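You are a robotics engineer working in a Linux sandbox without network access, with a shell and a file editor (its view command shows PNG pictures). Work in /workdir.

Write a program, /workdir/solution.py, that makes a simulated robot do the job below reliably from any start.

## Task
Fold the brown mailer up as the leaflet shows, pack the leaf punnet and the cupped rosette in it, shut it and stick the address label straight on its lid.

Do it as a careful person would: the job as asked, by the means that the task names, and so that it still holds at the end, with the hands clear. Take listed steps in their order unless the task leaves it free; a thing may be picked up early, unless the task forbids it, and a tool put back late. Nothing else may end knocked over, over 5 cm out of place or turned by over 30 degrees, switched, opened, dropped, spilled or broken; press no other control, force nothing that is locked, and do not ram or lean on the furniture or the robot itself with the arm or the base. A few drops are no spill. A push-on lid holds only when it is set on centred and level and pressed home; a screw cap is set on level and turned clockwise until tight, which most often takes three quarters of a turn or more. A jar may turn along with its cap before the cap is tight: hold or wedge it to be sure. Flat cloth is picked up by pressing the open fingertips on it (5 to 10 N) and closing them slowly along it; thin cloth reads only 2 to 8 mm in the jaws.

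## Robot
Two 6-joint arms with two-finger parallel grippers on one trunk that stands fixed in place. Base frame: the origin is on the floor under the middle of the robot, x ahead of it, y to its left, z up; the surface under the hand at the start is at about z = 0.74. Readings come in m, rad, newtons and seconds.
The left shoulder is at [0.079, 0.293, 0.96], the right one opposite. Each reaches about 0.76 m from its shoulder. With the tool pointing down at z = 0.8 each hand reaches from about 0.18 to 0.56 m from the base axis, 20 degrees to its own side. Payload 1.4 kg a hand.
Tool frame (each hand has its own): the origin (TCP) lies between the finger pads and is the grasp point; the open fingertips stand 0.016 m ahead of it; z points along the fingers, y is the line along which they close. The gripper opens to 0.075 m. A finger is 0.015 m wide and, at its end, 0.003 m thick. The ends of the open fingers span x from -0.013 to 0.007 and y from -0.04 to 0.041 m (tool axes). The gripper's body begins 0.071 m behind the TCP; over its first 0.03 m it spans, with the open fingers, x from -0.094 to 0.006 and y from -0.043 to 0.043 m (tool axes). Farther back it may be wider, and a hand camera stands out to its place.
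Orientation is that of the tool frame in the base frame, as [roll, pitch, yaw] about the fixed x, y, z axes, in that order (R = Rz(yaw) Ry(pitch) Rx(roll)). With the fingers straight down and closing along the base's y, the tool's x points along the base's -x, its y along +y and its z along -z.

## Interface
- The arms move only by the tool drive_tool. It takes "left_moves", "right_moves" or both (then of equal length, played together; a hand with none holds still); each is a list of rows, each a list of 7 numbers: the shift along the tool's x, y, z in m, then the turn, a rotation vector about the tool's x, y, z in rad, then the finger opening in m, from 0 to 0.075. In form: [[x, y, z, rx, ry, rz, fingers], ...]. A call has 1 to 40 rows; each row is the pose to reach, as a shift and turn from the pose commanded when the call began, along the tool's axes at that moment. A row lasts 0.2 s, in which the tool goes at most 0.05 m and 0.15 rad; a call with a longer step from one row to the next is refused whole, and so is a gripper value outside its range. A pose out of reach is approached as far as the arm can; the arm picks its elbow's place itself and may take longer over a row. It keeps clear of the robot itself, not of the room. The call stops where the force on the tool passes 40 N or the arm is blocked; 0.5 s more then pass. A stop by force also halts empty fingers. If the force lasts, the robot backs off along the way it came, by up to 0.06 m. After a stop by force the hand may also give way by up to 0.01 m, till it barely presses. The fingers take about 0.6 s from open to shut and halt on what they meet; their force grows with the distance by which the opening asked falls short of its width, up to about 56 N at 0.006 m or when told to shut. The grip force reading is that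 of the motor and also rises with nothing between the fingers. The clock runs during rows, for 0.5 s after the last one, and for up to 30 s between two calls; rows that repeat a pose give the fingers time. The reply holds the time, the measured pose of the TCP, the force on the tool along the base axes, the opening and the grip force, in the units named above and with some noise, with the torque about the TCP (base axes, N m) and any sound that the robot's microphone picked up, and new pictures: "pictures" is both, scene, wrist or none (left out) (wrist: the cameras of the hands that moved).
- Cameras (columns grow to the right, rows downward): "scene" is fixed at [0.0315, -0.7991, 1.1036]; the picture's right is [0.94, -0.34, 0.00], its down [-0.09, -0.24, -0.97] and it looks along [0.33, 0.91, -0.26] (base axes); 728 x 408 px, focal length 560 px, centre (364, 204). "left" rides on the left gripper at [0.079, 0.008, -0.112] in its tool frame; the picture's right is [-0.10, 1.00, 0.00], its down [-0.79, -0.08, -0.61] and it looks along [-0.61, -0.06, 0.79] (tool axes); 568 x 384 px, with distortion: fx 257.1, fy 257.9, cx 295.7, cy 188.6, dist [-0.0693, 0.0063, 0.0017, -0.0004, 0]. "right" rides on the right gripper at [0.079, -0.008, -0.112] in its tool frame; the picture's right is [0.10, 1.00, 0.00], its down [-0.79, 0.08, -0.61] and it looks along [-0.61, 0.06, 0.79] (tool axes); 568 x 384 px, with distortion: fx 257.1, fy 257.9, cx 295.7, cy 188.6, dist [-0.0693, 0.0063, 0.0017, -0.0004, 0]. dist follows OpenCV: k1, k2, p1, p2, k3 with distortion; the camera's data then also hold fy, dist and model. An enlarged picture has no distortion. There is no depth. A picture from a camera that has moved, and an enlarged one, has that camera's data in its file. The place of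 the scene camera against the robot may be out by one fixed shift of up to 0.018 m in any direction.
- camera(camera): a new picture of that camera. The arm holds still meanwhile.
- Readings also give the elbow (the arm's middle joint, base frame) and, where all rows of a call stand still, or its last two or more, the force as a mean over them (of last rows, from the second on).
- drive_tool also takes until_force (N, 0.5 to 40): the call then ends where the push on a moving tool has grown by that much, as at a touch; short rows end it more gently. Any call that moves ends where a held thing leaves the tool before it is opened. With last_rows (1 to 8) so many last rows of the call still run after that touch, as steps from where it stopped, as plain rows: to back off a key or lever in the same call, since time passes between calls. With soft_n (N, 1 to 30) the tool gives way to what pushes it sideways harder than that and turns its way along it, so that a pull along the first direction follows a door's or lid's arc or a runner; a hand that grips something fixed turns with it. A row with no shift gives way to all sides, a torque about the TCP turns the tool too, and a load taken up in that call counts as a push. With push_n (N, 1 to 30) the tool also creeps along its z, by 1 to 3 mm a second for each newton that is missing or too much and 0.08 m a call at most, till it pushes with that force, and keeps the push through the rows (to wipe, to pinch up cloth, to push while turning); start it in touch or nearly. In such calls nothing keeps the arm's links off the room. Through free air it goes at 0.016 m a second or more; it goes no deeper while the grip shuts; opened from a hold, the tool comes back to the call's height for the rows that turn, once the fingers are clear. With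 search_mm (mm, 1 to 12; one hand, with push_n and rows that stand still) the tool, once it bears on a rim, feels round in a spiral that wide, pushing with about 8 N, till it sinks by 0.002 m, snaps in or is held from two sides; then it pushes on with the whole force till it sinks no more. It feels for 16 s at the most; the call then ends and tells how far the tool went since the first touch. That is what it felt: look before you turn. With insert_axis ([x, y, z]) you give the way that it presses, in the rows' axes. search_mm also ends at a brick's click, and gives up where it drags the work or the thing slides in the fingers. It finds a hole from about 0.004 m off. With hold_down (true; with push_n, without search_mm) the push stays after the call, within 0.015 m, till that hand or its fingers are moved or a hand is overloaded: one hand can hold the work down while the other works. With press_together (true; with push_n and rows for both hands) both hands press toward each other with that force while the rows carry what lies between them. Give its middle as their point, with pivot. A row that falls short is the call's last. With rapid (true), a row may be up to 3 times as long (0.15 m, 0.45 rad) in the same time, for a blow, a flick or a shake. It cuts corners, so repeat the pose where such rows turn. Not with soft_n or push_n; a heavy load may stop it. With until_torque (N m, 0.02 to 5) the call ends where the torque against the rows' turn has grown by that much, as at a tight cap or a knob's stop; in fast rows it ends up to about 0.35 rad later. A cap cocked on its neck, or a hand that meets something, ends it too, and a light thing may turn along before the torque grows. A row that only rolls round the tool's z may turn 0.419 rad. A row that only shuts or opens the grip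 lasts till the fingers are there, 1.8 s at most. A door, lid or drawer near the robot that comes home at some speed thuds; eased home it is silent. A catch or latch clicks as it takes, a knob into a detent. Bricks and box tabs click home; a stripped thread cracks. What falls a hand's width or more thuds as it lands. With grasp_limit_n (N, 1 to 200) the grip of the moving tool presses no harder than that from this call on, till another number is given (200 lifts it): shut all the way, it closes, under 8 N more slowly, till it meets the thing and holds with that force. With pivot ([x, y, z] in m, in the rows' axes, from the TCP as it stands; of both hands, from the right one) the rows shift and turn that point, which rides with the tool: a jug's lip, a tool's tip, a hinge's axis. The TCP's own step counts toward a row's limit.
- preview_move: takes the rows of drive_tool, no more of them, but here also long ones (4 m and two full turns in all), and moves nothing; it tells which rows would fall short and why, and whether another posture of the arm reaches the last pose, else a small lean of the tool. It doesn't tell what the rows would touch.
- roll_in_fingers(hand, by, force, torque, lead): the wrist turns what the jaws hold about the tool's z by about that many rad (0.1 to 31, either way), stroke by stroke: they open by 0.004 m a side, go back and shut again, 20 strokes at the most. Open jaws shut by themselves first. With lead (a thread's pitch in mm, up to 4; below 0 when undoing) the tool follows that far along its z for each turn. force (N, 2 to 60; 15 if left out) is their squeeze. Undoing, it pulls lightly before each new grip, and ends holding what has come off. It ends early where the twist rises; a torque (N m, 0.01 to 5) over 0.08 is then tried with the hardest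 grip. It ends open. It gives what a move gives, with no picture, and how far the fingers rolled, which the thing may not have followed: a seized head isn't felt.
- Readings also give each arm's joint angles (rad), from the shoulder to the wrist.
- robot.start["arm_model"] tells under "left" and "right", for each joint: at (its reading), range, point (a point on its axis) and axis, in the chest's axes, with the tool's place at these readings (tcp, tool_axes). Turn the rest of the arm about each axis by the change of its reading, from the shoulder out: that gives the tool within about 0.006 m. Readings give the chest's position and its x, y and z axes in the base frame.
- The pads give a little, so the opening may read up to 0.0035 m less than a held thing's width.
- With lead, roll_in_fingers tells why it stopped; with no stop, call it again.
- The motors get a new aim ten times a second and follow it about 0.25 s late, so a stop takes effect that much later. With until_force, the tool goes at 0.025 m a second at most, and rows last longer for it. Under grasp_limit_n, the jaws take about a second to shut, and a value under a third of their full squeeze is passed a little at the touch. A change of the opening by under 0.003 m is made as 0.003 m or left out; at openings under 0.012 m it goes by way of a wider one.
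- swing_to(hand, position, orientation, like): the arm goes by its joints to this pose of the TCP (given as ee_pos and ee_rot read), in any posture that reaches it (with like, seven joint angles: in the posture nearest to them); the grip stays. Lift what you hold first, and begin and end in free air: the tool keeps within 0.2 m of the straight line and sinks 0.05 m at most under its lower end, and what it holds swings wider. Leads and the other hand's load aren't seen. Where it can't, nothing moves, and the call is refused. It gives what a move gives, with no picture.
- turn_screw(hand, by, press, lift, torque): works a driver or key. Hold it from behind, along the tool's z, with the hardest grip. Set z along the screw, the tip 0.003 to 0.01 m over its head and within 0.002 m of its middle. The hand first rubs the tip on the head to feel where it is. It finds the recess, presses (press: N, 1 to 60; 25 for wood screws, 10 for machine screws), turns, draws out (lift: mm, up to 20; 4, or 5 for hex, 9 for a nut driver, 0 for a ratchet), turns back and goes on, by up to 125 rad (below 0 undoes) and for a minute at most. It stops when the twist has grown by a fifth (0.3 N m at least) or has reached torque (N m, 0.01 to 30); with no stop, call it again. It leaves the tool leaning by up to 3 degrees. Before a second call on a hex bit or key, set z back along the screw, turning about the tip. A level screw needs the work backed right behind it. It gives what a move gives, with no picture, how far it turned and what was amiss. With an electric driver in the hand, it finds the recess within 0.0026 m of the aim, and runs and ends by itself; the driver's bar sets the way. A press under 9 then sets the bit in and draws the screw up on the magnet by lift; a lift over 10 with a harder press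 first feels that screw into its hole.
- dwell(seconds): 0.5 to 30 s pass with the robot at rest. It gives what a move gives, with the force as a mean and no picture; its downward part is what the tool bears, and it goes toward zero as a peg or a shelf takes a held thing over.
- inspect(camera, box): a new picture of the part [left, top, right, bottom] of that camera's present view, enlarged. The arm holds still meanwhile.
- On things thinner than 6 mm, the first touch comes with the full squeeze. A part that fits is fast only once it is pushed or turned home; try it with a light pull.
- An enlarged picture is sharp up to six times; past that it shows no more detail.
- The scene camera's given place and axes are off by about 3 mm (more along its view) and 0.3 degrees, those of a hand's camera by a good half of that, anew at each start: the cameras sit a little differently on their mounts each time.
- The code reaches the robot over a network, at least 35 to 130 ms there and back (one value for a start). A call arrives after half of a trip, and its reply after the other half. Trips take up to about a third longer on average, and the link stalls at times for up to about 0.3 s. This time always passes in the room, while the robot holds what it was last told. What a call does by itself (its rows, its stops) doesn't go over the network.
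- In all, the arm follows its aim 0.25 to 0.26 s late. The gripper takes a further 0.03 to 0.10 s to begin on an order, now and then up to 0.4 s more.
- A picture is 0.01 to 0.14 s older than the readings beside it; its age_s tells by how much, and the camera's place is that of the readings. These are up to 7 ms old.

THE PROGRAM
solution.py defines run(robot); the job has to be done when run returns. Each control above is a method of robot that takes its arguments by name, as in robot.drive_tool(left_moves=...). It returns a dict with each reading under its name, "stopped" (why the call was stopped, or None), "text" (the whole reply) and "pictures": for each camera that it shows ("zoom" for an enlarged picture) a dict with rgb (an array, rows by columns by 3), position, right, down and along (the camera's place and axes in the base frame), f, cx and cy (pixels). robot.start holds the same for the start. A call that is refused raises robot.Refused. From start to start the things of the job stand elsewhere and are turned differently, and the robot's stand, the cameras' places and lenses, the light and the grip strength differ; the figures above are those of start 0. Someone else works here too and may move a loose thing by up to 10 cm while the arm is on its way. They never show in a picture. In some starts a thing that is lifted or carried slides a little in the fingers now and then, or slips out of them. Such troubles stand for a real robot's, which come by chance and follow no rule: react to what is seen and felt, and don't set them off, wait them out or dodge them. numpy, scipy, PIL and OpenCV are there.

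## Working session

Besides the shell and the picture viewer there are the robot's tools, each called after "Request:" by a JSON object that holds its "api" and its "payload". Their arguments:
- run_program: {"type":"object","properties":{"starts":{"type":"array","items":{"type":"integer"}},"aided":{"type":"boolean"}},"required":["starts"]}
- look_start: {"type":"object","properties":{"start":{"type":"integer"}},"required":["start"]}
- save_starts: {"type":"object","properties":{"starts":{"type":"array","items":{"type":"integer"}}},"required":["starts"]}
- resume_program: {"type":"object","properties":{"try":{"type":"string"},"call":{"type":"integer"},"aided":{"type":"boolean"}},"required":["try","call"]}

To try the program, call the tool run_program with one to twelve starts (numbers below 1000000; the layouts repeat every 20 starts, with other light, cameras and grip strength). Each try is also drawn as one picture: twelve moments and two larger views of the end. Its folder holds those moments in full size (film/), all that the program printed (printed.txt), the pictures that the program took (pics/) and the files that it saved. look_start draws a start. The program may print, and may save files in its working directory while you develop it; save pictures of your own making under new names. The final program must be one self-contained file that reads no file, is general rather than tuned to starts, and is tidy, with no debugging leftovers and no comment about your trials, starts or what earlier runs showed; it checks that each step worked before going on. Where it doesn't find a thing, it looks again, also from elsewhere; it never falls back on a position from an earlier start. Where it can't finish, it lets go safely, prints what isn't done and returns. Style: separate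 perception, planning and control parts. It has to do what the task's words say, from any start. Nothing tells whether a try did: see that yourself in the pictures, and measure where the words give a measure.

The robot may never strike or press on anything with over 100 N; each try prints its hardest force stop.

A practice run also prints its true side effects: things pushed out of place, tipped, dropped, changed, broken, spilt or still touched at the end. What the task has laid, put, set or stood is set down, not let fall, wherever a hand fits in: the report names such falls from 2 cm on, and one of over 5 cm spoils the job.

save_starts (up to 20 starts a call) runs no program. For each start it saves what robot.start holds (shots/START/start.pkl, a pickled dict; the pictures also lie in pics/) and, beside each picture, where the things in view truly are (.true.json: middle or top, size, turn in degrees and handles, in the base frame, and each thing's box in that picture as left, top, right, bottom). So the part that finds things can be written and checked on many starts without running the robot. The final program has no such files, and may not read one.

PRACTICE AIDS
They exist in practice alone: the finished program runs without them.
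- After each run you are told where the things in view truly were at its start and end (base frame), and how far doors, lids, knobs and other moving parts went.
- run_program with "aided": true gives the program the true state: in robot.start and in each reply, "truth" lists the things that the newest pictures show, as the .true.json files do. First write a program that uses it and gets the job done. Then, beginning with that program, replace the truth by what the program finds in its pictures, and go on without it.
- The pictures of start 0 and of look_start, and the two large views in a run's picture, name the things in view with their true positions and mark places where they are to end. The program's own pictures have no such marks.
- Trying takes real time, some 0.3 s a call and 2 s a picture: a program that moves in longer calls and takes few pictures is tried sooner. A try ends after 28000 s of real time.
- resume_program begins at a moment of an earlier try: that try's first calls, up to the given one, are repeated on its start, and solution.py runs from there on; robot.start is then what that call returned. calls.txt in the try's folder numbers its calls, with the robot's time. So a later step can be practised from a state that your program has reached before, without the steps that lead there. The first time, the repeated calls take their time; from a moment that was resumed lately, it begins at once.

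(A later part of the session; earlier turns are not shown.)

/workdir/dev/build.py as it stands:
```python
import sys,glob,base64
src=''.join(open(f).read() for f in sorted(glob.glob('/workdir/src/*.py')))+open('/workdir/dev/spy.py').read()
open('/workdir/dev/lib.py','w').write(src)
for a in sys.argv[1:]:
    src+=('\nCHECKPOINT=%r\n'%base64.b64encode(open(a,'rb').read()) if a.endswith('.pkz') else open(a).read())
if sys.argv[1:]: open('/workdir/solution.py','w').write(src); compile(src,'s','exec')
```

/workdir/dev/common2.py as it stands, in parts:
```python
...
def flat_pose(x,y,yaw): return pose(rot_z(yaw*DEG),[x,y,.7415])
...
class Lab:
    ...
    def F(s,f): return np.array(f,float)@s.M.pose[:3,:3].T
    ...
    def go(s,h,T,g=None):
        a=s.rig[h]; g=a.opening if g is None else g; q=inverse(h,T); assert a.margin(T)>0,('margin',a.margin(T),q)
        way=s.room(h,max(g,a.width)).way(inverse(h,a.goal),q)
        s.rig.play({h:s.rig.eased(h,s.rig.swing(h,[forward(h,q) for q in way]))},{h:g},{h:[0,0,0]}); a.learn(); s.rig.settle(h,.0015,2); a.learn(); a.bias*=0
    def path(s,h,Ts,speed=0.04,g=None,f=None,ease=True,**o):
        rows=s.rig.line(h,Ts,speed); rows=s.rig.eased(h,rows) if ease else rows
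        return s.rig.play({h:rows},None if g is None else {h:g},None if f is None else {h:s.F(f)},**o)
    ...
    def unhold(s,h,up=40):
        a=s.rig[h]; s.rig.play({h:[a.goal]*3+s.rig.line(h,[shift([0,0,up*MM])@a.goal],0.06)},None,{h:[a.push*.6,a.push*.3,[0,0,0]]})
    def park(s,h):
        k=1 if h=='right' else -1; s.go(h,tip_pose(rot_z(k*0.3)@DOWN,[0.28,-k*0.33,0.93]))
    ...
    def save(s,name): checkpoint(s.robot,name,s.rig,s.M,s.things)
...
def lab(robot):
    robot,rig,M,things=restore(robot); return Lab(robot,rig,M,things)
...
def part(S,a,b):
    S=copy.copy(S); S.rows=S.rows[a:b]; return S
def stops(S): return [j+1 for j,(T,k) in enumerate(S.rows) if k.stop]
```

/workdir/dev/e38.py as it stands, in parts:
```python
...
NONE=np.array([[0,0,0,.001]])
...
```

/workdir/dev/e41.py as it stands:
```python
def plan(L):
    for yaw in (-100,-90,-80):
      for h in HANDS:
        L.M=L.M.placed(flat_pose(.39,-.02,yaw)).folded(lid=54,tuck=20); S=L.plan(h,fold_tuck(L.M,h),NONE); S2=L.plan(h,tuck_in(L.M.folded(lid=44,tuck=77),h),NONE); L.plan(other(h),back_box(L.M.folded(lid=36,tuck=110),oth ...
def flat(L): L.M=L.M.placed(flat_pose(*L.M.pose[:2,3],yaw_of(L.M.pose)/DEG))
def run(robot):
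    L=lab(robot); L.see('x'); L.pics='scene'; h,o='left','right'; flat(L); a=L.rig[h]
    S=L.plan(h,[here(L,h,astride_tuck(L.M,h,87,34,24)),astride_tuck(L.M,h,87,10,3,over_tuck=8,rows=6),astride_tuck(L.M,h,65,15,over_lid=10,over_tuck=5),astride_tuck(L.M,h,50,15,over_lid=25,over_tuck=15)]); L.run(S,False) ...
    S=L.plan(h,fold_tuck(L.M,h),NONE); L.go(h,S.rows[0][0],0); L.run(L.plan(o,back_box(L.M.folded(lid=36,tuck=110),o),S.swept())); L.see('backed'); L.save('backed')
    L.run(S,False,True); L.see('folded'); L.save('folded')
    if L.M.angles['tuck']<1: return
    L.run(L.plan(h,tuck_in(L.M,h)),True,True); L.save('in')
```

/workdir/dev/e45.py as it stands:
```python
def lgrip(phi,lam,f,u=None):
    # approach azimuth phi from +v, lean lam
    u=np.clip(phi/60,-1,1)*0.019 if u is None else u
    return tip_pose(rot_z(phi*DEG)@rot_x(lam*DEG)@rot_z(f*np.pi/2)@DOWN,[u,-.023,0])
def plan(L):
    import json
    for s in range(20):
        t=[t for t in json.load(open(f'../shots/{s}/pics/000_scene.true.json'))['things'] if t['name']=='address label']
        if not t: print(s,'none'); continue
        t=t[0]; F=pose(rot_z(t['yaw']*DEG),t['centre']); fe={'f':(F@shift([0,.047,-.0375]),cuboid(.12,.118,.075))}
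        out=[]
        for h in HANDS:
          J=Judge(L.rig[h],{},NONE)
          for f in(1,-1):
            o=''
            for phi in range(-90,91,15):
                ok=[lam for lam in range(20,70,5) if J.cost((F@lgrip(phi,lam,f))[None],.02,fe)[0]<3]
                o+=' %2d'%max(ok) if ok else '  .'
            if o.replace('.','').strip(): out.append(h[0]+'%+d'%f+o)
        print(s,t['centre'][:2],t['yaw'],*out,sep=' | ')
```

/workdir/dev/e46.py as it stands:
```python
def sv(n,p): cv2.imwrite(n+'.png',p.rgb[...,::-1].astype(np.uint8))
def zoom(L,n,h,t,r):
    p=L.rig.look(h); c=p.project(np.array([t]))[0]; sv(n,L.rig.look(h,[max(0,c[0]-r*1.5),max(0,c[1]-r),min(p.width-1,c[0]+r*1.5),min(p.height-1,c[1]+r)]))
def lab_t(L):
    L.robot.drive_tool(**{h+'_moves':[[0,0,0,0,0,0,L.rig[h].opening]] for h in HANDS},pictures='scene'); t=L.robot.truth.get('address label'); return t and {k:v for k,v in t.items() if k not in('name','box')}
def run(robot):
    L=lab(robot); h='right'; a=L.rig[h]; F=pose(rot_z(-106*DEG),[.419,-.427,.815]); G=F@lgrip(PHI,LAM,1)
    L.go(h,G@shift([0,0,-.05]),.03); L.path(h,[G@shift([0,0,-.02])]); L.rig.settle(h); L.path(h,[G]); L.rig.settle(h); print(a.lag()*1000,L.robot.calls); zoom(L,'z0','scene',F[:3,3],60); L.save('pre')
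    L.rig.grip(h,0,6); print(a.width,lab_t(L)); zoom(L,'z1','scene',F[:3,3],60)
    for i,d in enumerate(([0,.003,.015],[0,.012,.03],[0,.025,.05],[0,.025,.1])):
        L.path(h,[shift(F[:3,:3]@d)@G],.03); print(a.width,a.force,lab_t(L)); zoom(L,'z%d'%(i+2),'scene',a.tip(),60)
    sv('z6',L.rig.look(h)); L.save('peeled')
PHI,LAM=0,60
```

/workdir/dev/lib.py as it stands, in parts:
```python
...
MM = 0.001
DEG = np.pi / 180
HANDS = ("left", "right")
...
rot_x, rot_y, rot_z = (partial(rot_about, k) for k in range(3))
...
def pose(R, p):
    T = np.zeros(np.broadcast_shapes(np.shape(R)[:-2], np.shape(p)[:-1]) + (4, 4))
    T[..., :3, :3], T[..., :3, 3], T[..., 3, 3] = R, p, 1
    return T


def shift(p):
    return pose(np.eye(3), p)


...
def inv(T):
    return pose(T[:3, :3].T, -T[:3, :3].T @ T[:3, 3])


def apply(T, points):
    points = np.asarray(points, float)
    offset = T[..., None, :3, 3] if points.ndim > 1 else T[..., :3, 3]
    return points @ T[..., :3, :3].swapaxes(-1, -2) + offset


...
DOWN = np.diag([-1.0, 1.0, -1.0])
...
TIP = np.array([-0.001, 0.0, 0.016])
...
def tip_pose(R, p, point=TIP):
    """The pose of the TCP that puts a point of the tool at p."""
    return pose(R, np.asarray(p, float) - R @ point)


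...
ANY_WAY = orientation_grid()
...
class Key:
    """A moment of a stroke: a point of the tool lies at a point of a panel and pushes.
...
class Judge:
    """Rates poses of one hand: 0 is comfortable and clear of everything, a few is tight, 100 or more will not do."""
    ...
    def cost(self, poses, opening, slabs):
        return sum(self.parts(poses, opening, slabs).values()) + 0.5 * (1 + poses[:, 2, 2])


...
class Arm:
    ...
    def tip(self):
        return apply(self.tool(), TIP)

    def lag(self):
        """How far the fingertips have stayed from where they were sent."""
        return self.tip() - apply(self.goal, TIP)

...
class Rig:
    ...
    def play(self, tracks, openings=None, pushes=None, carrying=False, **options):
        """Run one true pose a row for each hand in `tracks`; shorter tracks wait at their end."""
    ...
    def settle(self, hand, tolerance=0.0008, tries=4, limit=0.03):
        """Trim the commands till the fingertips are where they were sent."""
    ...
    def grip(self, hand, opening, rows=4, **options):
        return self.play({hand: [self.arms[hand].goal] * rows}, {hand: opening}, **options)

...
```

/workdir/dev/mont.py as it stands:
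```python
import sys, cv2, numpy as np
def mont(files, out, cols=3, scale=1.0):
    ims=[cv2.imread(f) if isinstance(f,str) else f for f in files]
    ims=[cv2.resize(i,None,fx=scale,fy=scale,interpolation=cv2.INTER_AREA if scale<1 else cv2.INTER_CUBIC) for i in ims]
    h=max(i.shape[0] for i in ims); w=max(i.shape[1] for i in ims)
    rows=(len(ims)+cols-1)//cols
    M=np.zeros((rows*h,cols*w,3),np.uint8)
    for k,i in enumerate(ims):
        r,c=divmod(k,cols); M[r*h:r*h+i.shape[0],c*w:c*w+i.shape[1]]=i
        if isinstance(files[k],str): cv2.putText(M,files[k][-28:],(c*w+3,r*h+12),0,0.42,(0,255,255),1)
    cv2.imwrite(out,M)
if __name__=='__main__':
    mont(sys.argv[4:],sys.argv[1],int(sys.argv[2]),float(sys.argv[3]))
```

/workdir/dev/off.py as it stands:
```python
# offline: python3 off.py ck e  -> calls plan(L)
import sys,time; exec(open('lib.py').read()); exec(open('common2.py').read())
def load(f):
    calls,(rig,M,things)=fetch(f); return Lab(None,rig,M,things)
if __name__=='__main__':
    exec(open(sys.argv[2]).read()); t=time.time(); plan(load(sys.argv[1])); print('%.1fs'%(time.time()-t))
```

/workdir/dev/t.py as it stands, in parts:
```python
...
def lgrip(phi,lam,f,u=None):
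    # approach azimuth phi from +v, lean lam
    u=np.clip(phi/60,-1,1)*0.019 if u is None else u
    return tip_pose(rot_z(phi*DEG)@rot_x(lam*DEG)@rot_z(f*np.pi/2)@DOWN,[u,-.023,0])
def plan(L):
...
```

View /workdir/dev/a.png

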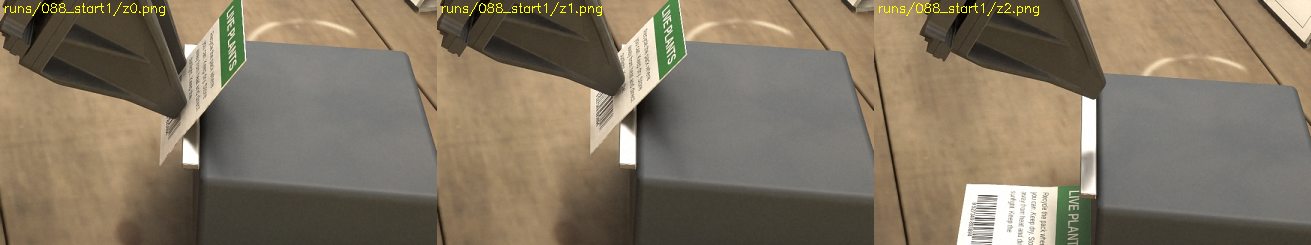

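```bash
cd /workdir/dev; sed -i 's/rot_z(f\*np.pi\/2)@DOWN/rot_z((1-f)*np.pi\/2)@DOWN/' e45.py; cat e38.py e45.py > t.py; python3 off.py ../runs/086_start1/ck_parked.pkz t.py
```

```text
0 | [0.339, -0.344] | -90.0 | l+1 65 65 60  .  .  .  .  .  .  .  .  .  . | l-1  . 60 55 50  .  .  .  .  .  .  .  .  . | r+1  .  .  .  . 35 35 40 50 50 50 55 60 55 | r-1 55 60 60 60 50 40 35 30  .  .  .  .  .
1 | [0.419, -0.427] | -106.0 | r+1  .  .  .  . 65 60 60 65 65 65 65 60 50 | r-1 55 60 65 65 65 65 60 60  .  .  .  .  .
2 | [0.473, -0.264] | -121.0 | l+1  .  . 65 65 65 65 65  .  .  .  .  .  . | l-1  .  .  . 65 65 65 65  .  .  .  .  .  . | r+1  .  .  .  .  .  .  . 65 60 65 65 60 55 | r-1  . 20 30 60 65 65 65 65 65 60 65  .  .
3 | [0.467, -0.353] | -100.0 | l+1  .  . 65  .  .  .  .  .  .  .  .  .  . | r+1  .  .  .  .  . 60 60 65 65 65 65 60 50 | r-1 45 60 65 65 65 65 65 60 65  .  .  .  .
4 | [0.345, -0.481] | -77.0 | r+1  .  . 40 45 55 55 55 55 55 55 45 35 30 | r-1 55 60 55 45 45  .  .  .  .  .  .  . 35
5 | [0.351, -0.38] | -96.0 | l+1 65 65 65  .  .  .  .  .  .  .  .  .  . | l-1  .  . 65 55  .  .  .  .  .  .  .  .  . | r+1  .  .  .  . 35 35 45 55 55 55 55 60 55 | r-1 55 60 65 65 55 40 35 25  .  .  .  .  .
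6 | [0.333, -0.387] | -119.0 | l+1  . 65 65 65  .  .  .  .  .  .  .  .  . | l-1  .  .  . 65  .  .  .  .  .  .  .  .  . | r+1  .  .  .  .  .  . 35 35 50 50 50 50 50 | r-1 55 60 65 65 60 60 40 35 35  .  .  .  .
7 | [0.309, -0.474] | -103.0 | r+1  .  .  . 25 30 30 35 45 50 50 50 50 45 | r-1 55 60 60 55 45 40 40  .  .  .  .  .  .
8 | [0.374, -0.317] | -90.0 | l+1 65 65 65 65  .  .  .  .  .  .  .  .  . | l-1  . 60 65 65  .  .  .  .  .  .  .  .  . | r+1  .  .  .  .  . 40 45 55 65 65 65 60 55 | r-1 55 60 65 65 65 50 40 40  .  .  .  .  .
9 | [0.33, -0.34] | -124.0 | l+1  .  . 65 65 65  .  .  .  .  .  .  .  . | l-1  .  . 65 65 55 50  .  .  .  .  .  .  . | r+1 55 65  .  .  .  .  . 30 35 45 50 50 50 | r-1 50 55 65 65 65 60 55 40 30 30  .  .  .
10 | [0.415, -0.343] | -94.0 | l+1 65 65 65 65  .  .  .  .  .  .  .  .  . | l-1  .  . 65 65 65  .  .  .  .  .  .  .  . | r+1  .  .  .  .  . 50 55 65 65 65 65 60 55 | r-1 55 60 65 65 65 60 50 50  .  .  .  .  .
11 | [0.363, -0.184] | -120.0 | l+1  .  . 65 65 65 60 60 60  .  .  .  .  . | l-1  . 60 65 65 65 65  .  .  .  .  .  .  . | r+1 35  .  .  .  .  .  .  . 40 40 45 55 55 | r-1 30 35 40 55 65 65 65 60 60 45 40 40  .
12 | [0.343, -0.409] | -71.0 | r+1  .  . 35 35 45 55 55 55 55 60 55 45 35 | r-1 55 55 50 40 35  .  .  .  .  .  .  . 40
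13 | [0.445, -0.249] | -119.0 | l+1  .  . 65 65 65 65 65  .  .  .  .  .  . | l-1  .  . 65 65 65 65 65  .  .  .  .  .  . | r+1  .  .  .  .  .  .  . 60 60 60 65 60 55 | r-1 20 30 40 65 65 65 65 65 60 60 60  .  .
14 | [0.33, -0.283] | -123.0 | l+1  .  . 65 65 65 50  .  .  .  .  .  .  . | l-1  .  . 65 65 55 50  .  .  .  .  .  .  . | r+1 45 55 65  .  .  .  . 30 30 35 50 50 50 | r-1 45 50 60 65 60 60 60 50 35 30 30  .  .
15 | [0.427, -0.359] | -126.0 | l+1  .  .  . 65 65  .  .  .  .  .  .  .  . | l-1  .  .  .  .  . 65 65  .  .  .  .  .  . | r+1  .  .  .  .  .  .  . 55 60 65 65 60 55 | r-1 30 40 60 65 65 65 65 65 60 55  .  .  .
16 | [0.336, -0.424] | -81.0 | r+1  .  .  . 35 40 50 55 50 50 55 55 50 40 | r-1 55 60 55 45 40 35  .  .  .  .  .  .  .
17 | [0.436, -0.326] | -116.0 | l+1  .  . 65 65 65  .  .  .  .  .  .  .  . | l-1  .  .  . 65 65 65  .  .  .  .  .  .  . | r+1  .  .  .  .  .  . 60 60 60 65 65 60 55 | r-1 35 45 65 65 65 65 65 60 60 60  .  .  .
18 | [0.303, -0.256] | -101.0 | l+1 65 65 25  .  .  .  .  .  .  .  .  .  . | l-1 55 55 50 50 50  .  .  .  .  .  .  .  . | r+1 60  .  .  .  .  . 25 30 30 45 50 50 50 | r-1 50 55 60 60 60 55 40 30 25 20  .  .  .
19 | [0.412, -0.417] | -115.0 | r+1  .  .  .  .  . 55 55 60 65 65 65 60 55 | r-1 50 60 65 65 65 65 60 55 55  .  .  .  .
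2.9s
```

```bash
cd /workdir/dev; sed -i 's/^PHI,LAM=0,60/PHI,LAM=0,55/' e46.py; python3 build.py ../runs/086_start1/ck_parked.pkz common2.py e38.py e45.py e46.py
```

```text
(no output)
```

Request:
{"api": "resume_program", "payload": {"try": "086_start1", "call": 484, "aided": true}}

```text
start 1: the program ran to its end; ended at 1192 s after 36 calls; force stops 0; side effects: post label is still touched; picture: runs/089_start1/film.png
truly, at the start (base frame, m): brown mailer middle [0.282, -0.097, 0.741], turned -84.0 degrees; leaf punnet middle [0.357, 0.23, 0.76], turned -59.0 degrees; brown mailer inside top [0.286, -0.096, 0.743], turned -84.0 degrees; cupped rosette middle [0.442, 0.282, 0.763], turned -59.0 degrees; address label middle [0.419, -0.427, 0.815], turned -106.0 degrees; brown mailer right back ear middle [0.371, -0.189, 0.741], turned to 0.0 degrees (shut 90.0, open 0.0); brown mailer right outer wall middle [0.294, -0.211, 0.741], turned to -0.0 degrees (shut 90.0, open 0.0); brown mailer left inner wall middle [0.264, 0.086, 0.741], turned to -0.0 degrees (shut 90.0, open 0.0); brown mailer right wall top middle [0.298, -0.246, 0.741], turned to -0.0 degrees (shut 90.0, open 0.0); brown mailer left wall top middle [0.267, 0.052, 0.741], turned to -0.0 degrees (shut 90.0, open 0.0); brown mailer back wall middle [0.363, -0.088, 0.741], turned to -0.0 degrees (shut 90.0, open 0.0); brown mailer right inner wall middle [0.301, -0.28, 0.741], turned to -0.0 degrees (shut 90.0, open 0.0); brown mailer right lid wing middle [0.45, -0.175, 0.741], turned to 0.0 degrees (shut 90.0, open 0.0); brown mailer left outer wall middle [0.271, 0.018, 0.741], turned to -0.0 degrees (shut 90.0, open 0.0); brown mailer left back ear middle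 [0.351, 0.012, 0.741], turned to 0.0 degrees (shut 90.0, open 0.0); brown mailer right front ear middle [0.214, -0.206, 0.741], turned to -0.0 degrees (shut 90.0, open 0.0)
truly, at the end (base frame, m): address label middle [0.441, -0.433, 0.907], turned -106.0 degrees; label feeder middle [0.464, -0.439, 0.777], turned -106.0 degrees; small brown potting board middle [0.4, 0.257, 0.746], turned -59.0 degrees; brown mailer left wall top middle [0.412, 0.071, 0.805], turned to 88.5 degrees (shut 90.0, open 0.0); brown mailer left outer wall middle [0.412, 0.074, 0.773], turned to 89.6 degrees (shut 90.0, open 0.0); brown mailer right wall top middle [0.396, -0.089, 0.804], turned to 94.2 degrees (shut 90.0, open 0.0); brown mailer right outer wall middle [0.395, -0.092, 0.773], turned to 89.6 degrees (shut 90.0, open 0.0); brown mailer right inner wall middle [0.396, -0.085, 0.773], turned to 85.2 degrees (shut 90.0, open 0.0); brown mailer front wall middle [0.355, -0.004, 0.773], turned to 89.2 degrees (shut 90.0, open 0.0); brown mailer tuck flap middle [0.358, -0.004, 0.773], turned to 88.7 degrees (shut 90.0, open 0.0); brown mailer lid middle [0.404, -0.009, 0.803], turned to 91.0 degrees (shut 90.0, open 0.0)
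truly, parts that move: brown mailer right back ear turns from 90 (shut) to 0 (open) degrees: 0 at the start, 0 to 0 on the way, 0 at the end; brown mailer right outer wall turns from 90 (shut) to 0 (open) degrees: -0 at the start, -0 to 89.6 on the way, 89.6 at the end; brown mailer left inner wall turns from 90 (shut) to 0 (open) degrees: -0 at the start, -0 to 90.9 on the way, 90.9 at the end; brown mailer right wall top turns from 90 (shut) to 0 (open) degrees: -0 at the start, -0 to 94.2 on the way, 94.2 at the end; brown mailer left wall top turns from 90 (shut) to 0 (open) degrees: -0 at the start, -0 to 88.5 on the way, 88.5 at the end; brown mailer back wall turns from 90 (shut) to 0 (open) degrees: -0 at the start, -0 to 91.2 on the way, 91.2 at the end; brown mailer right inner wall turns from 90 (shut) to 0 (open) degrees: -0 at the start, -0 to 85.2 on the way, 85.2 at the end; brown mailer right lid wing turns from 90 (shut) to 0 (open) degrees: 0 at the start, 0 to 95.7 on the way, 95.7 at the end
[-0.84 -2.16 -0.34] 497
checkpoint pre call 499
0.0003 {'centre': [0.421, -0.427, 0.822], 'size': [0.062, 0.072, 0.0], 'yaw': -106.0, 'tilt': 0, 'foot_top_z': [0.815, 0.829]}
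0.0003 [-1.  -0.9 -2.6] {'centre': [0.424, -0.427, 0.83], 'size': [0.062, 0.072, 0.0], 'yaw': -106.0, 'tilt': 22, 'foot_top_z': [0.815, 0.844]}
0.0003 [-0.7 -0.7 -1. ] {'centre': [0.429, -0.429, 0.837], 'size': [0.062, 0.072, 0.0], 'yaw': -106.0, 'tilt': 36, 'foot_top_z': [0.816, 0.859]}
0.0003 [ 0.3 -0.4 -3. ] {'centre': [0.441, -0.433, 0.857], 'size': [0.062, 0.072, 0.0], 'yaw': -106.0, 'tilt': 38, 'foot_top_z': [0.834, 0.879]}
0.0003 [ 0.3  0.8 -2.7] {'centre': [0.441, -0.433, 0.907], 'size': [0.062, 0.072, 0.0], 'yaw': -106.0, 'tilt': 38, 'foot_top_z': [0.885, 0.929]}
checkpoint peeled call 520
```

```bash
cd /workdir; python3 dev/mont.py dev/a.png 3 0.6 runs/089_start1/z[0-6].png
```

```text
(no output)
```

View /workdir/dev/a.png

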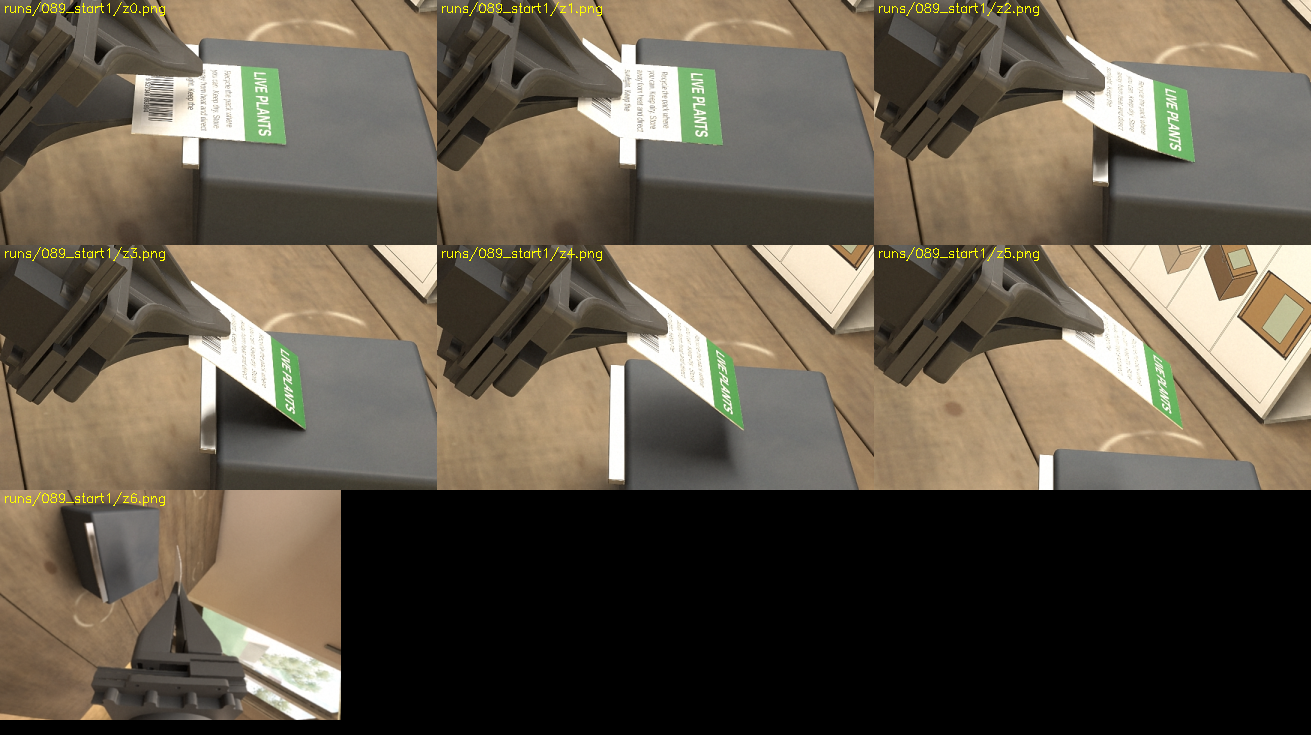

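```bash
cd /workdir/dev; cat > ../src/j_label.py <<'E'

# ======================================================================
# Planning: the label. Its frame has u to the right and v toward its heading, like the mailer's.
# ======================================================================

LABEL_SIZE, LABEL_PINCH, LABEL_PLACE, LID_TOP = np.array([62, 72]) * MM, -23, 25, 63.5


def label_grips():
    """Poses of the TCP that pinch the label's overhanging end, in its frame, and how awkward each is."""
    choices = [(skew, lean, roll) for skew in range(-30, 31, 5) for lean in range(35, 61, 5) for roll in (0, 180)]
    grips = [tip_pose(rot_z(skew * DEG) @ rot_x(lean * DEG) @ rot_z(roll * DEG) @ DOWN, [0, LABEL_PINCH * MM, 0])
             for skew, lean, roll in choices]
    return np.array(grips), np.array([(skew / 12) ** 2 + ((lean - 58) / 12) ** 2 for skew, lean, _ in choices])


def lay_label(mailer, held):
    """Set the label's head on the lid and roll it down; `held` is its pose in the tool frame."""
    u, v, _ = apply(inv(held), TIP) / MM
    free = LABEL_SIZE[1] / 2 / MM - v

    def key(slope, back, w, **options):
        return Key(mailer, "base", (LABEL_PLACE + u, v + free - back, LID_TOP + w), ways=rot_x(-slope * DEG) @ held[:3, :3].T, **options)

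    slope = 33
    run, rise = free * np.cos(slope * DEG), free * np.sin(slope * DEG)
    return [key(slope, run, rise + 25), key(slope, run, rise + 7, settle=True), key(slope, run, rise - 1, rows=3, stop=True),
            key(slope, np.sqrt(free ** 2 - 18 ** 2), 18, rows=5), key(slope, free - 1, 6, rows=5, stop=True)]


def dab(mailer, u, v, force, ways=ANY_WAY):
    """Press a fingertip on a point of the label."""
    def key(w, push=0, **options):
        return Key(mailer, "base", (LABEL_PLACE + u, v, LID_TOP + w), (0, 0, -push), ways=ways, **options)

    return [key(12), key(1, rows=2), key(0, force, rows=2), key(0, force, rows=3), key(1, rows=2), key(12)]
E
cat > e47.py <<'E'
def run(robot):
    L=lab(robot); h,o='right','left'; a=L.rig[h]; L.pics='scene'; flat(L)
    held=inv(tip_pose(rot_z(PHI*DEG)@rot_x(np.pi/2)@DOWN,[0,-.023,0]))
    def z(n): print(n,lab_t(L)); zoom(L,n,'scene',apply(L.M.pose,[.02,0,.07]),45)
    S=L.plan(h,lay_label(L.M,held),NONE); n=stops(S)
    L.run(part(S,0,n[0])); z('z0'); L.run(part(S,n[0],n[1]),False); z('z1'); L.run(part(S,n[1],None),False); z('z2')
    K=dab(L.M,0,20,6); D=L.plan(o,[Key(L.M,'base',(15,25,100))]+K[:4]); L.run(D); z('z3'); L.save('laid')
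    T=a.goal; low=lambda g,d: shift(L.F(d))@T@shift([0,np.sign(T[2,1])*g/2,0])
    L.rig.play({h:[low(.004*k,[0,0,0]) for k in(1,2,3,3,3)]},{h:[.004,.008,.012,.012,.012]}); z('z4')
    L.path(h,[low(.012,[0,-.012,0])],.015); z('z5'); L.path(h,[low(.012,[0,-.035,0.004])],.02); z('z6'); L.path(h,[low(.012,[0,-.035,0.05])]); L.park(h)
    L.unhold(o,15); z('z7'); L.save('free')
    L.run(L.plan(o,sum([dab(L.M,0,v,6) for v in(6,-6,-18,-30,30)],[])),False); L.unhold(o,60); z('z8'); L.save('dabbed'); L.park(o)
E
python3 build.py ../runs/089_start1/ck_peeled.pkz common2.py e38.py e41.py e45.py e46.py e47.py
```

```text
(no output)
```

Request:
{"api": "resume_program", "payload": {"try": "089_start1", "call": 520, "aided": true}}

```text
start 1: the program crashed; ended at 1192 s after 0 calls; force stops 0; side effects: post label is still touched; picture: runs/090_start1/film.png
truly, at the start (base frame, m): brown mailer middle [0.282, -0.097, 0.741], turned -84.0 degrees; leaf punnet middle [0.357, 0.23, 0.76], turned -59.0 degrees; brown mailer inside top [0.286, -0.096, 0.743], turned -84.0 degrees; cupped rosette middle [0.442, 0.282, 0.763], turned -59.0 degrees; address label middle [0.419, -0.427, 0.815], turned -106.0 degrees; brown mailer right back ear middle [0.371, -0.189, 0.741], turned to 0.0 degrees (shut 90.0, open 0.0); brown mailer right outer wall middle [0.294, -0.211, 0.741], turned to -0.0 degrees (shut 90.0, open 0.0); brown mailer left inner wall middle [0.264, 0.086, 0.741], turned to -0.0 degrees (shut 90.0, open 0.0); brown mailer right wall top middle [0.298, -0.246, 0.741], turned to -0.0 degrees (shut 90.0, open 0.0); brown mailer left wall top middle [0.267, 0.052, 0.741], turned to -0.0 degrees (shut 90.0, open 0.0); brown mailer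 back wall middle [0.363, -0.088, 0.741], turned to -0.0 degrees (shut 90.0, open 0.0); brown mailer right inner wall middle [0.301, -0.28, 0.741], turned to -0.0 degrees (shut 90.0, open 0.0); brown mailer right lid wing middle [0.45, -0.175, 0.741], turned to 0.0 degrees (shut 90.0, open 0.0); brown mailer left outer wall middle [0.271, 0.018, 0.741], turned to -0.0 degrees (shut 90.0, open 0.0); brown mailer left back ear middle [0.351, 0.012, 0.741], turned to 0.0 degrees (shut 90.0, open 0.0); brown mailer right front ear middle [0.214, -0.206, 0.741], turned to -0.0 degrees (shut 90.0, open 0.0)
truly, at the end (base frame, m): address label middle [0.441, -0.433, 0.907], turned -106.0 degrees; label feeder middle [0.464, -0.439, 0.777], turned -106.0 degrees; small brown potting board middle [0.4, 0.257, 0.746], turned -59.0 degrees; brown mailer left wall top middle [0.412, 0.071, 0.805], turned to 88.5 degrees (shut 90.0, open 0.0); brown mailer left outer wall middle [0.412, 0.074, 0.773], turned to 89.6 degrees (shut 90.0, open 0.0); brown mailer right wall top middle [0.396, -0.089, 0.804], turned to 94.2 degrees (shut 90.0, open 0.0); brown mailer right outer wall middle [0.395, -0.092, 0.773], turned to 89.6 degrees (shut 90.0, open 0.0); brown mailer right inner wall middle [0.396, -0.085, 0.773], turned to 85.2 degrees (shut 90.0, open 0.0); brown mailer front wall middle [0.355, -0.004, 0.773], turned to 89.2 degrees (shut 90.0, open 0.0); brown mailer tuck flap middle [0.358, -0.004, 0.773], turned to 88.7 degrees (shut 90.0, open 0.0); brown mailer lid middle [0.404, -0.009, 0.803], turned to 91.0 degrees (shut 90.0, open 0.0)
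truly, parts that move: brown mailer right back ear turns from 90 (shut) to 0 (open) degrees: 0 at the start, 0 to 0 on the way, 0 at the end; brown mailer right outer wall turns from 90 (shut) to 0 (open) degrees: -0 at the start, -0 to 89.6 on the way, 89.6 at the end; brown mailer left inner wall turns from 90 (shut) to 0 (open) degrees: -0 at the start, -0 to 90.9 on the way, 90.9 at the end; brown mailer right wall top turns from 90 (shut) to 0 (open) degrees: -0 at the start, -0 to 94.2 on the way, 94.2 at the end; brown mailer left wall top turns from 90 (shut) to 0 (open) degrees: -0 at the start, -0 to 88.5 on the way, 88.5 at the end; brown mailer back wall turns from 90 (shut) to 0 (open) degrees: -0 at the start, -0 to 91.2 on the way, 91.2 at the end; brown mailer right inner wall turns from 90 (shut) to 0 (open) degrees: -0 at the start, -0 to 85.2 on the way, 85.2 at the end; brown mailer right lid wing turns from 90 (shut) to 0 (open) degrees: 0 at the start, 0 to 95.7 on the way, 95.7 at the end
 plan 624.7 16 rows (0,270,57) (0,270,57) (0,270,57) (0,270,57) (0,270,57) (0,270,57) {'joints': 126.3}
Traceback (most recent call last):
  File "solution.py", line 1539, in run
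    L.run(part(S,0,n[0])); z('z0'); L.run(part(S,n[0],n[1]),False); z('z1'); L.run(part(S,n[1],None),False); z('z2')
    ~~~~~^^^^^^^^^^^^^^^^
  File "solution.py", line 1447, in run
    if start: s.go(h,S.rows[0][0],S.rows[0][1].opening)
              ~~~~^^^^^^^^^^^^^^^^^^^^^^^^^^^^^^^^^^^^^
  File "solution.py", line 1422, in go
    a=s.rig[h]; g=a.opening if g is None else g; q=inverse(h,T); assert a.margin(T)>0,('margin',a.margin(T),q)
                                                                        ^^^^^^^^^^^^^
AssertionError: ('margin', np.float64(-0.2882928456126037), array([ 0.95,  0.27,  2.42, -0.2 ,  2.39,  2.33]))
```

```bash
cd /workdir; python3 dev/mont.py dev/a.png 3 0.6 runs/090_start1/z[0-8].png
```

```text
[ WARN:0@0.010] global loadsave.cpp:275 findDecoder imread_('runs/090_start1/z[0-8].png'): can't open/read file: check file path/integrity
Traceback (most recent call last):
  File "/workdir/dev/mont.py", line 13, in <module>
    mont(sys.argv[4:],sys.argv[1],int(sys.argv[2]),float(sys.argv[3]))
    ~~~~^^^^^^^^^^^^^^^^^^^^^^^^^^^^^^^^^^^^^^^^^^^^^^^^^^^^^^^^^^^^^^
  File "/workdir/dev/mont.py", line 4, in mont
    ims=[cv2.resize(i,None,fx=scale,fy=scale,interpolation=cv2.INTER_AREA if scale<1 else cv2.INTER_CUBIC) for i in ims]
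         ~~~~~~~~~~^^^^^^^^^^^^^^^^^^^^^^^^^^^^^^^^^^^^^^^^^^^^^^^^^^^^^^^^^^^^^^^^^^^^^^^^^^^^^^^^^^^^^^^
cv2.error: OpenCV(4.12.0) /io/opencv/modules/imgproc/src/resize.cpp:4208: error: (-215:Assertion failed) !ssize.empty() in function 'resize'
```

View /workdir/dev/a.png

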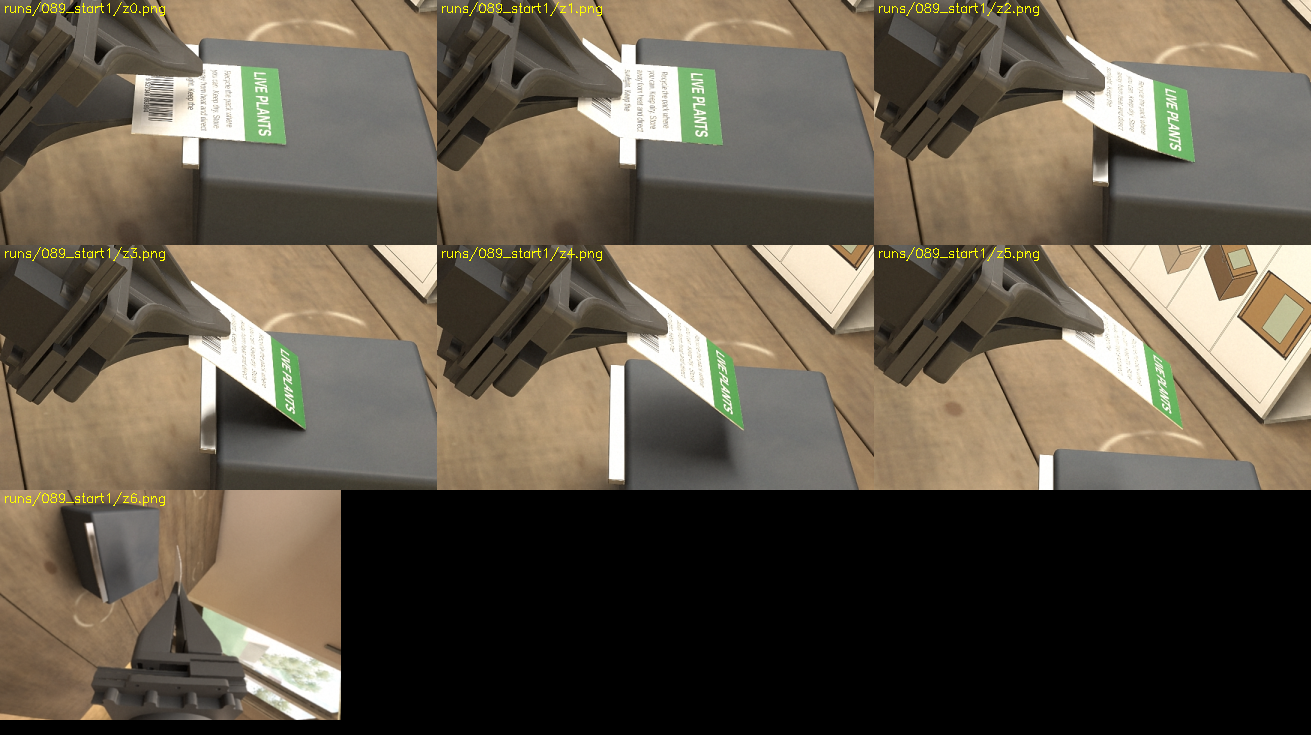

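```bash
cd /workdir/dev; cat > e48.py <<'E'
def plan(L):
    import json
    J={h:Judge(L.rig[h],{},NONE) for h in HANDS}
    for x,y,yaw in((.39,-.02,-90),(.39,-.02,-100),(.39,-.02,-80),(.42,-.02,-90),(.39,-.08,-90),(.39,-.08,-105)):
        F=flat_pose(x,y,yaw); out=[]
        for h in HANDS:
          for roll in(0,180):
            o=''
            for phi in range(-60,61,15):
                ok=[el for el in range(25,70,5) if max(J[h].cost((F@tip_pose(rot_x(-el*DEG)@rot_z(phi*DEG)@rot_x(np.pi/2)@rot_z(roll*DEG)@DOWN,[.025,-.02,w]))[None],.01,{})[0] for w in(.068,.12))<3]
                o+=' %2d'%min(ok) if ok else '  .'
            out.append(h[0]+str(roll)+o)
        print(x,y,yaw,*out,sep=' | ')
E
cat e38.py e48.py > t.py; python3 off.py ../runs/086_start1/ck_parked.pkz t.py
```

```text
0.39 | -0.02 | -90 | l0 35 30 25 30 30 25  .  .  . | l180  . 30  .  .  .  .  .  .  . | r0  .  .  .  .  .  . 35 40 40 | r180  .  . 25 25 30 30 30 35 45
0.39 | -0.02 | -100 | l0 35 30 30 30 30 30 25  .  . | l180 30 30 30  .  .  .  .  .  . | r0  .  .  .  .  .  .  .  .  . | r180  .  .  . 25 25 30 30 35 50
0.39 | -0.02 | -80 | l0 40 30 30 25 25  .  .  .  . | l180  .  .  .  .  .  .  .  .  . | r0  .  .  .  . 25 30 30 30 25 | r180  . 25 25 25 30 25 30 35 35
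0.42 | -0.02 | -90 | l0 30 30 25 25 25 25  .  .  . | l180 30 30 25  .  .  .  .  .  . | r0  .  .  .  .  . 25 30 35 35 | r180  .  . 25 25 25 25 30 35 40
0.39 | -0.08 | -90 | l0 35 30 25 30 30  .  .  .  . | l180  . 25  .  .  .  .  .  .  . | r0  .  .  .  .  . 35 35 35 35 | r180  . 30 25 25 30 30 35 40 40
0.39 | -0.08 | -105 | l0 25 30 30 30 30 30  .  .  . | l180 25 25 25 25  .  .  .  .  . | r0  .  .  .  .  .  .  .  .  . | r180  .  . 25 25 25 30 30 40 50
1.3s
```

```bash
cd /workdir/dev; cat > e49.py <<'E'
PHI,LAM=-25,42
def pick(L):
    h='right'; a=L.rig[h]; F=pose(rot_z(-106*DEG),[.419,-.427,.815]); G=F@lgrip(PHI,LAM,-1,0)
    L.go(h,G@shift([0,0,-.05]),.04); L.path(h,[G@shift([0,0,-.02])]); L.rig.settle(h); L.path(h,[G]); L.rig.settle(h); print(a.lag()*1000,L.robot.calls); zoom(L,'y0','scene',F[:3,3],60)
    L.rig.grip(h,0,6); print(a.width,lab_t(L)); zoom(L,'y1','scene',F[:3,3],60)
    L.path(h,[shift(F[:3,:3]@d)@G for d in ([0,.003,.015],[0,.012,.03],[0,.025,.05],[0,.025,.1])],.03); print(lab_t(L)); zoom(L,'y2','scene',a.tip(),60); L.save('peeled')
def run(robot):
    L=lab(robot); h,o='right','left'; a=L.rig[h]; L.pics='scene'; flat(L); pick(L)
    held=inv(tip_pose(rot_z(PHI*DEG)@rot_x(np.pi/2)@rot_z(np.pi)@DOWN,[0,-.023,0]))
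    def z(n): print(n,lab_t(L)); zoom(L,n,'scene',apply(L.M.pose,[.02,0,.07]),45)
    S=L.plan(h,lay_label(L.M,held),NONE); n=stops(S)
    if S.cost>100: return
    L.run(part(S,0,n[0])); z('z0'); L.run(part(S,n[0],n[1]),False); z('z1'); L.run(part(S,n[1],None),False); z('z2')
    K=dab(L.M,0,20,6); D=L.plan(o,[Key(L.M,'base',(15,25,100))]+K[:4]); L.run(D); z('z3'); L.save('laid')
    T=a.goal; low=lambda g,d: shift(L.F(d))@T@shift([0,np.sign(T[2,1])*g/2,0])
    L.rig.play({h:[low(.004*k,[0,0,0]) for k in(1,2,3,3,3)]},{h:[.004,.008,.012,.012,.012]}); z('z4')
    L.path(h,[low(.012,[0,-.012,0])],.015); z('z5'); L.path(h,[low(.012,[0,-.035,0.004])],.02); z('z6'); L.path(h,[low(.012,[0,-.035,0.05])]); L.park(h)
    L.unhold(o,15); z('z7'); L.save('free')
    L.run(L.plan(o,sum([dab(L.M,0,v,6) for v in(6,-6,-18,-30,30)],[])),False); L.unhold(o,60); z('z8'); L.save('dabbed'); L.park(o)
E
python3 build.py ../runs/086_start1/ck_parked.pkz common2.py e38.py e41.py e45.py e46.py e49.py
```

```text
(no output)
```

Request:
{"api": "resume_program", "payload": {"try": "086_start1", "call": 484, "aided": true}}

```text
start 1: the program ran to its end; ended at 1267 s after 76 calls; force stops 0; side effects: none; picture: runs/091_start1/film.png
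truly, at the start (base frame, m): brown mailer middle [0.282, -0.097, 0.741], turned -84.0 degrees; leaf punnet middle [0.357, 0.23, 0.76], turned -59.0 degrees; brown mailer inside top [0.286, -0.096, 0.743], turned -84.0 degrees; cupped rosette middle [0.442, 0.282, 0.763], turned -59.0 degrees; address label middle [0.419, -0.427, 0.815], turned -106.0 degrees; brown mailer right back ear middle [0.371, -0.189, 0.741], turned to 0.0 degrees (shut 90.0, open 0.0); brown mailer right outer wall middle [0.294, -0.211, 0.741], turned to -0.0 degrees (shut 90.0, open 0.0); brown mailer left inner wall middle [0.264, 0.086, 0.741], turned to -0.0 degrees (shut 90.0, open 0.0); brown mailer right wall top middle [0.298, -0.246, 0.741], turned to -0.0 degrees (shut 90.0, open 0.0); brown mailer left wall top middle [0.267, 0.052, 0.741], turned to -0.0 degrees (shut 90.0, open 0.0); brown mailer back wall middle [0.363, -0.088, 0.741], turned to -0.0 degrees (shut 90.0, open 0.0); brown mailer right inner wall middle [0.301, -0.28, 0.741], turned to -0.0 degrees (shut 90.0, open 0.0); brown mailer right lid wing middle [0.45, -0.175, 0.741], turned to 0.0 degrees (shut 90.0, open 0.0); brown mailer left outer wall middle [0.271, 0.018, 0.741], turned to -0.0 degrees (shut 90.0, open 0.0); brown mailer left back ear middle [0.351, 0.012, 0.741], turned to 0.0 degrees (shut 90.0, open 0.0); brown mailer right front ear middle [0.214, -0.206, 0.741], turned to -0.0 degrees (shut 90.0, open 0.0)
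truly, at the end (base frame, m): brown mailer middle [0.402, -0.008, 0.741], turned -95.0 degrees; leaf punnet middle [0.4, -0.035, 0.751], turned -5.0 degrees; address label middle [0.396, -0.047, 0.816], turned -107.0 degrees; small brown potting board middle [0.4, 0.257, 0.746], turned -59.0 degrees; label feeder middle [0.465, -0.439, 0.777], turned -106.0 degrees; brown mailer right wall top middle [0.395, -0.088, 0.804], turned to 94.1 degrees (shut 90.0, open 0.0); brown mailer right outer wall middle [0.394, -0.092, 0.773], turned to 89.6 degrees (shut 90.0, open 0.0); brown mailer right lid wing middle [0.393, -0.078, 0.791], turned to 95.7 degrees (shut 90.0, open 0.0); brown mailer right inner wall middle [0.395, -0.085, 0.773], turned to 85.2 degrees (shut 90.0, open 0.0); brown mailer left wall top middle [0.409, 0.071, 0.805], turned to 88.4 degrees (shut 90.0, open 0.0); brown mailer left front ear middle [0.382, 0.074, 0.772], turned to 89.4 degrees (shut 90.0, open 0.0); brown mailer left outer wall middle [0.41, 0.075, 0.773], turned to 89.6 degrees (shut 90.0, open 0.0); brown mailer left inner wall middle [0.409, 0.068, 0.774], turned to 90.9 degrees (shut 90.0, open 0.0); brown mailer tuck flap middle [0.357, -0.004, 0.795], turned to 99.8 degrees (shut 90.0, open 0.0); brown mailer lid middle [0.403, -0.009, 0.814], turned to 77.8 degrees (shut 90.0, open 0.0); brown mailer front wall middle [0.353, -0.004, 0.773], turned to 89.2 degrees (shut 90.0, open 0.0)
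truly, parts that move: brown mailer right back ear turns from 90 (shut) to 0 (open) degrees: 0 at the start, 0 to 0 on the way, 0 at the end; brown mailer right outer wall turns from 90 (shut) to 0 (open) degrees: -0 at the start, -0 to 89.6 on the way, 89.6 at the end; brown mailer left inner wall turns from 90 (shut) to 0 (open) degrees: -0 at the start, -0 to 90.9 on the way, 90.9 at the end; brown mailer right wall top turns from 90 (shut) to 0 (open) degrees: -0 at the start, -0 to 94.2 on the way, 94.1 at the end; brown mailer left wall top turns from 90 (shut) to 0 (open) degrees: -0 at the start, -0 to 88.5 on the way, 88.4 at the end; brown mailer back wall turns from 90 (shut) to 0 (open) degrees: -0 at the start, -0 to 91.2 on the way, 91.1 at the end; brown mailer right inner wall turns from 90 (shut) to 0 (open) degrees: -0 at the start, -0 to 85.2 on the way, 85.2 at the end; brown mailer right lid wing turns from 90 (shut) to 0 (open) degrees: 0 at the start, 0 to 95.7 on the way, 95.7 at the end
[1.74 1.17 0.72] 495
0.0003 {'centre': [0.426, -0.43, 0.828], 'size': [0.062, 0.072, 0.0], 'yaw': -119.0, 'tilt': 13, 'foot_top_z': [0.812, 0.843]}
{'centre': [0.44, -0.438, 0.905], 'size': [0.062, 0.072, 0.0], 'yaw': -120.0, 'tilt': 43, 'foot_top_z': [0.875, 0.936]}
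checkpoint peeled call 505
 plan 4.5 16 rows (166,240,60) (166,240,60) (166,240,60) (166,240,60) (166,240,60) (166,240,60) {'front': 1.0, 'left outer': 1.8}
   [ 26. -12. 102.] [ 25. -13. 103.] [ 4. -0.  1.] 0 F=89 B=91 L=91 T=89 lw=92 rw=96 (404 -9 0 -95.8) 
z0 {'centre': [0.403, -0.049, 0.834], 'size': [0.062, 0.072, 0.0], 'yaw': -105.0, 'tilt': 28, 'foot_top_z': [0.813, 0.855]}
   [ 27. -13.  93.] [ 25. -13.  95.] [ 0. -1.  2.] 0 F=89 B=91 L=91 T=89 lw=92 rw=96 (404 -9 0 -95.8) 
z1 {'centre': [0.404, -0.05, 0.827], 'size': [0.062, 0.072, 0.0], 'yaw': -105.0, 'tilt': 28, 'foot_top_z': [0.807, 0.846]}
   [ 24. -20.  76.] [ 25. -22.  70.] [ 2. -0.  4.] 0 F=89 B=91 L=88 T=92 lw=92 rw=96 (402 -8 0 -95.1) 
z2 {'centre': [0.398, -0.047, 0.818], 'size': [0.062, 0.072, 0.0], 'yaw': -105.0, 'tilt': 8, 'foot_top_z': [0.806, 0.829]}
 plan 0.7 11 rows (135,177,27) (135,177,27) (135,177,27) (135,177,27) (135,177,27) (135,177,27) {}
z3 {'centre': [0.398, -0.047, 0.818], 'size': [0.062, 0.072, 0.0], 'yaw': -105.0, 'tilt': 12, 'foot_top_z': [0.806, 0.829]}
checkpoint laid call 531
z4 {'centre': [0.397, -0.047, 0.815], 'size': [0.062, 0.072, 0.0], 'yaw': -107.0, 'tilt': 26, 'foot_top_z': [0.804, 0.827]}
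z5 {'centre': [0.396, -0.047, 0.81], 'size': [0.062, 0.072, 0.0], 'yaw': -107.0, 'tilt': 10, 'foot_top_z': [0.804, 0.816]}
z6 {'centre': [0.395, -0.047, 0.805], 'size': [0.062, 0.072, 0.0], 'yaw': -107.0, 'tilt': 2, 'foot_top_z': [0.804, 0.806]}
  !! 544 None ['right hand out of reach, approached as far as the arm can: row 7 (row 7: the arm would meet the other arm; short by 0.004 m and 0.0 rad)']
z7 {'centre': [0.396, -0.047, 0.816], 'size': [0.062, 0.072, 0.0], 'yaw': -106.0, 'tilt': 11, 'foot_top_z': [0.808, 0.824]}
checkpoint free call 551
 plan 0.5 63 rows (150,275,9) (150,275,9) (150,275,9) (150,275,9) (150,251,13) (150,242,17) {}
z8 {'centre': [0.396, -0.047, 0.816], 'size': [0.062, 0.072, 0.0], 'yaw': -107.0, 'tilt': 11, 'foot_top_z': [0.808, 0.824]}
checkpoint dabbed call 557
```

```bash
cd /workdir; python3 dev/mont.py dev/a.png 4 0.5 runs/091_start1/y[0-2].png runs/091_start1/z[0-8].png
```

```text
(no output)
```

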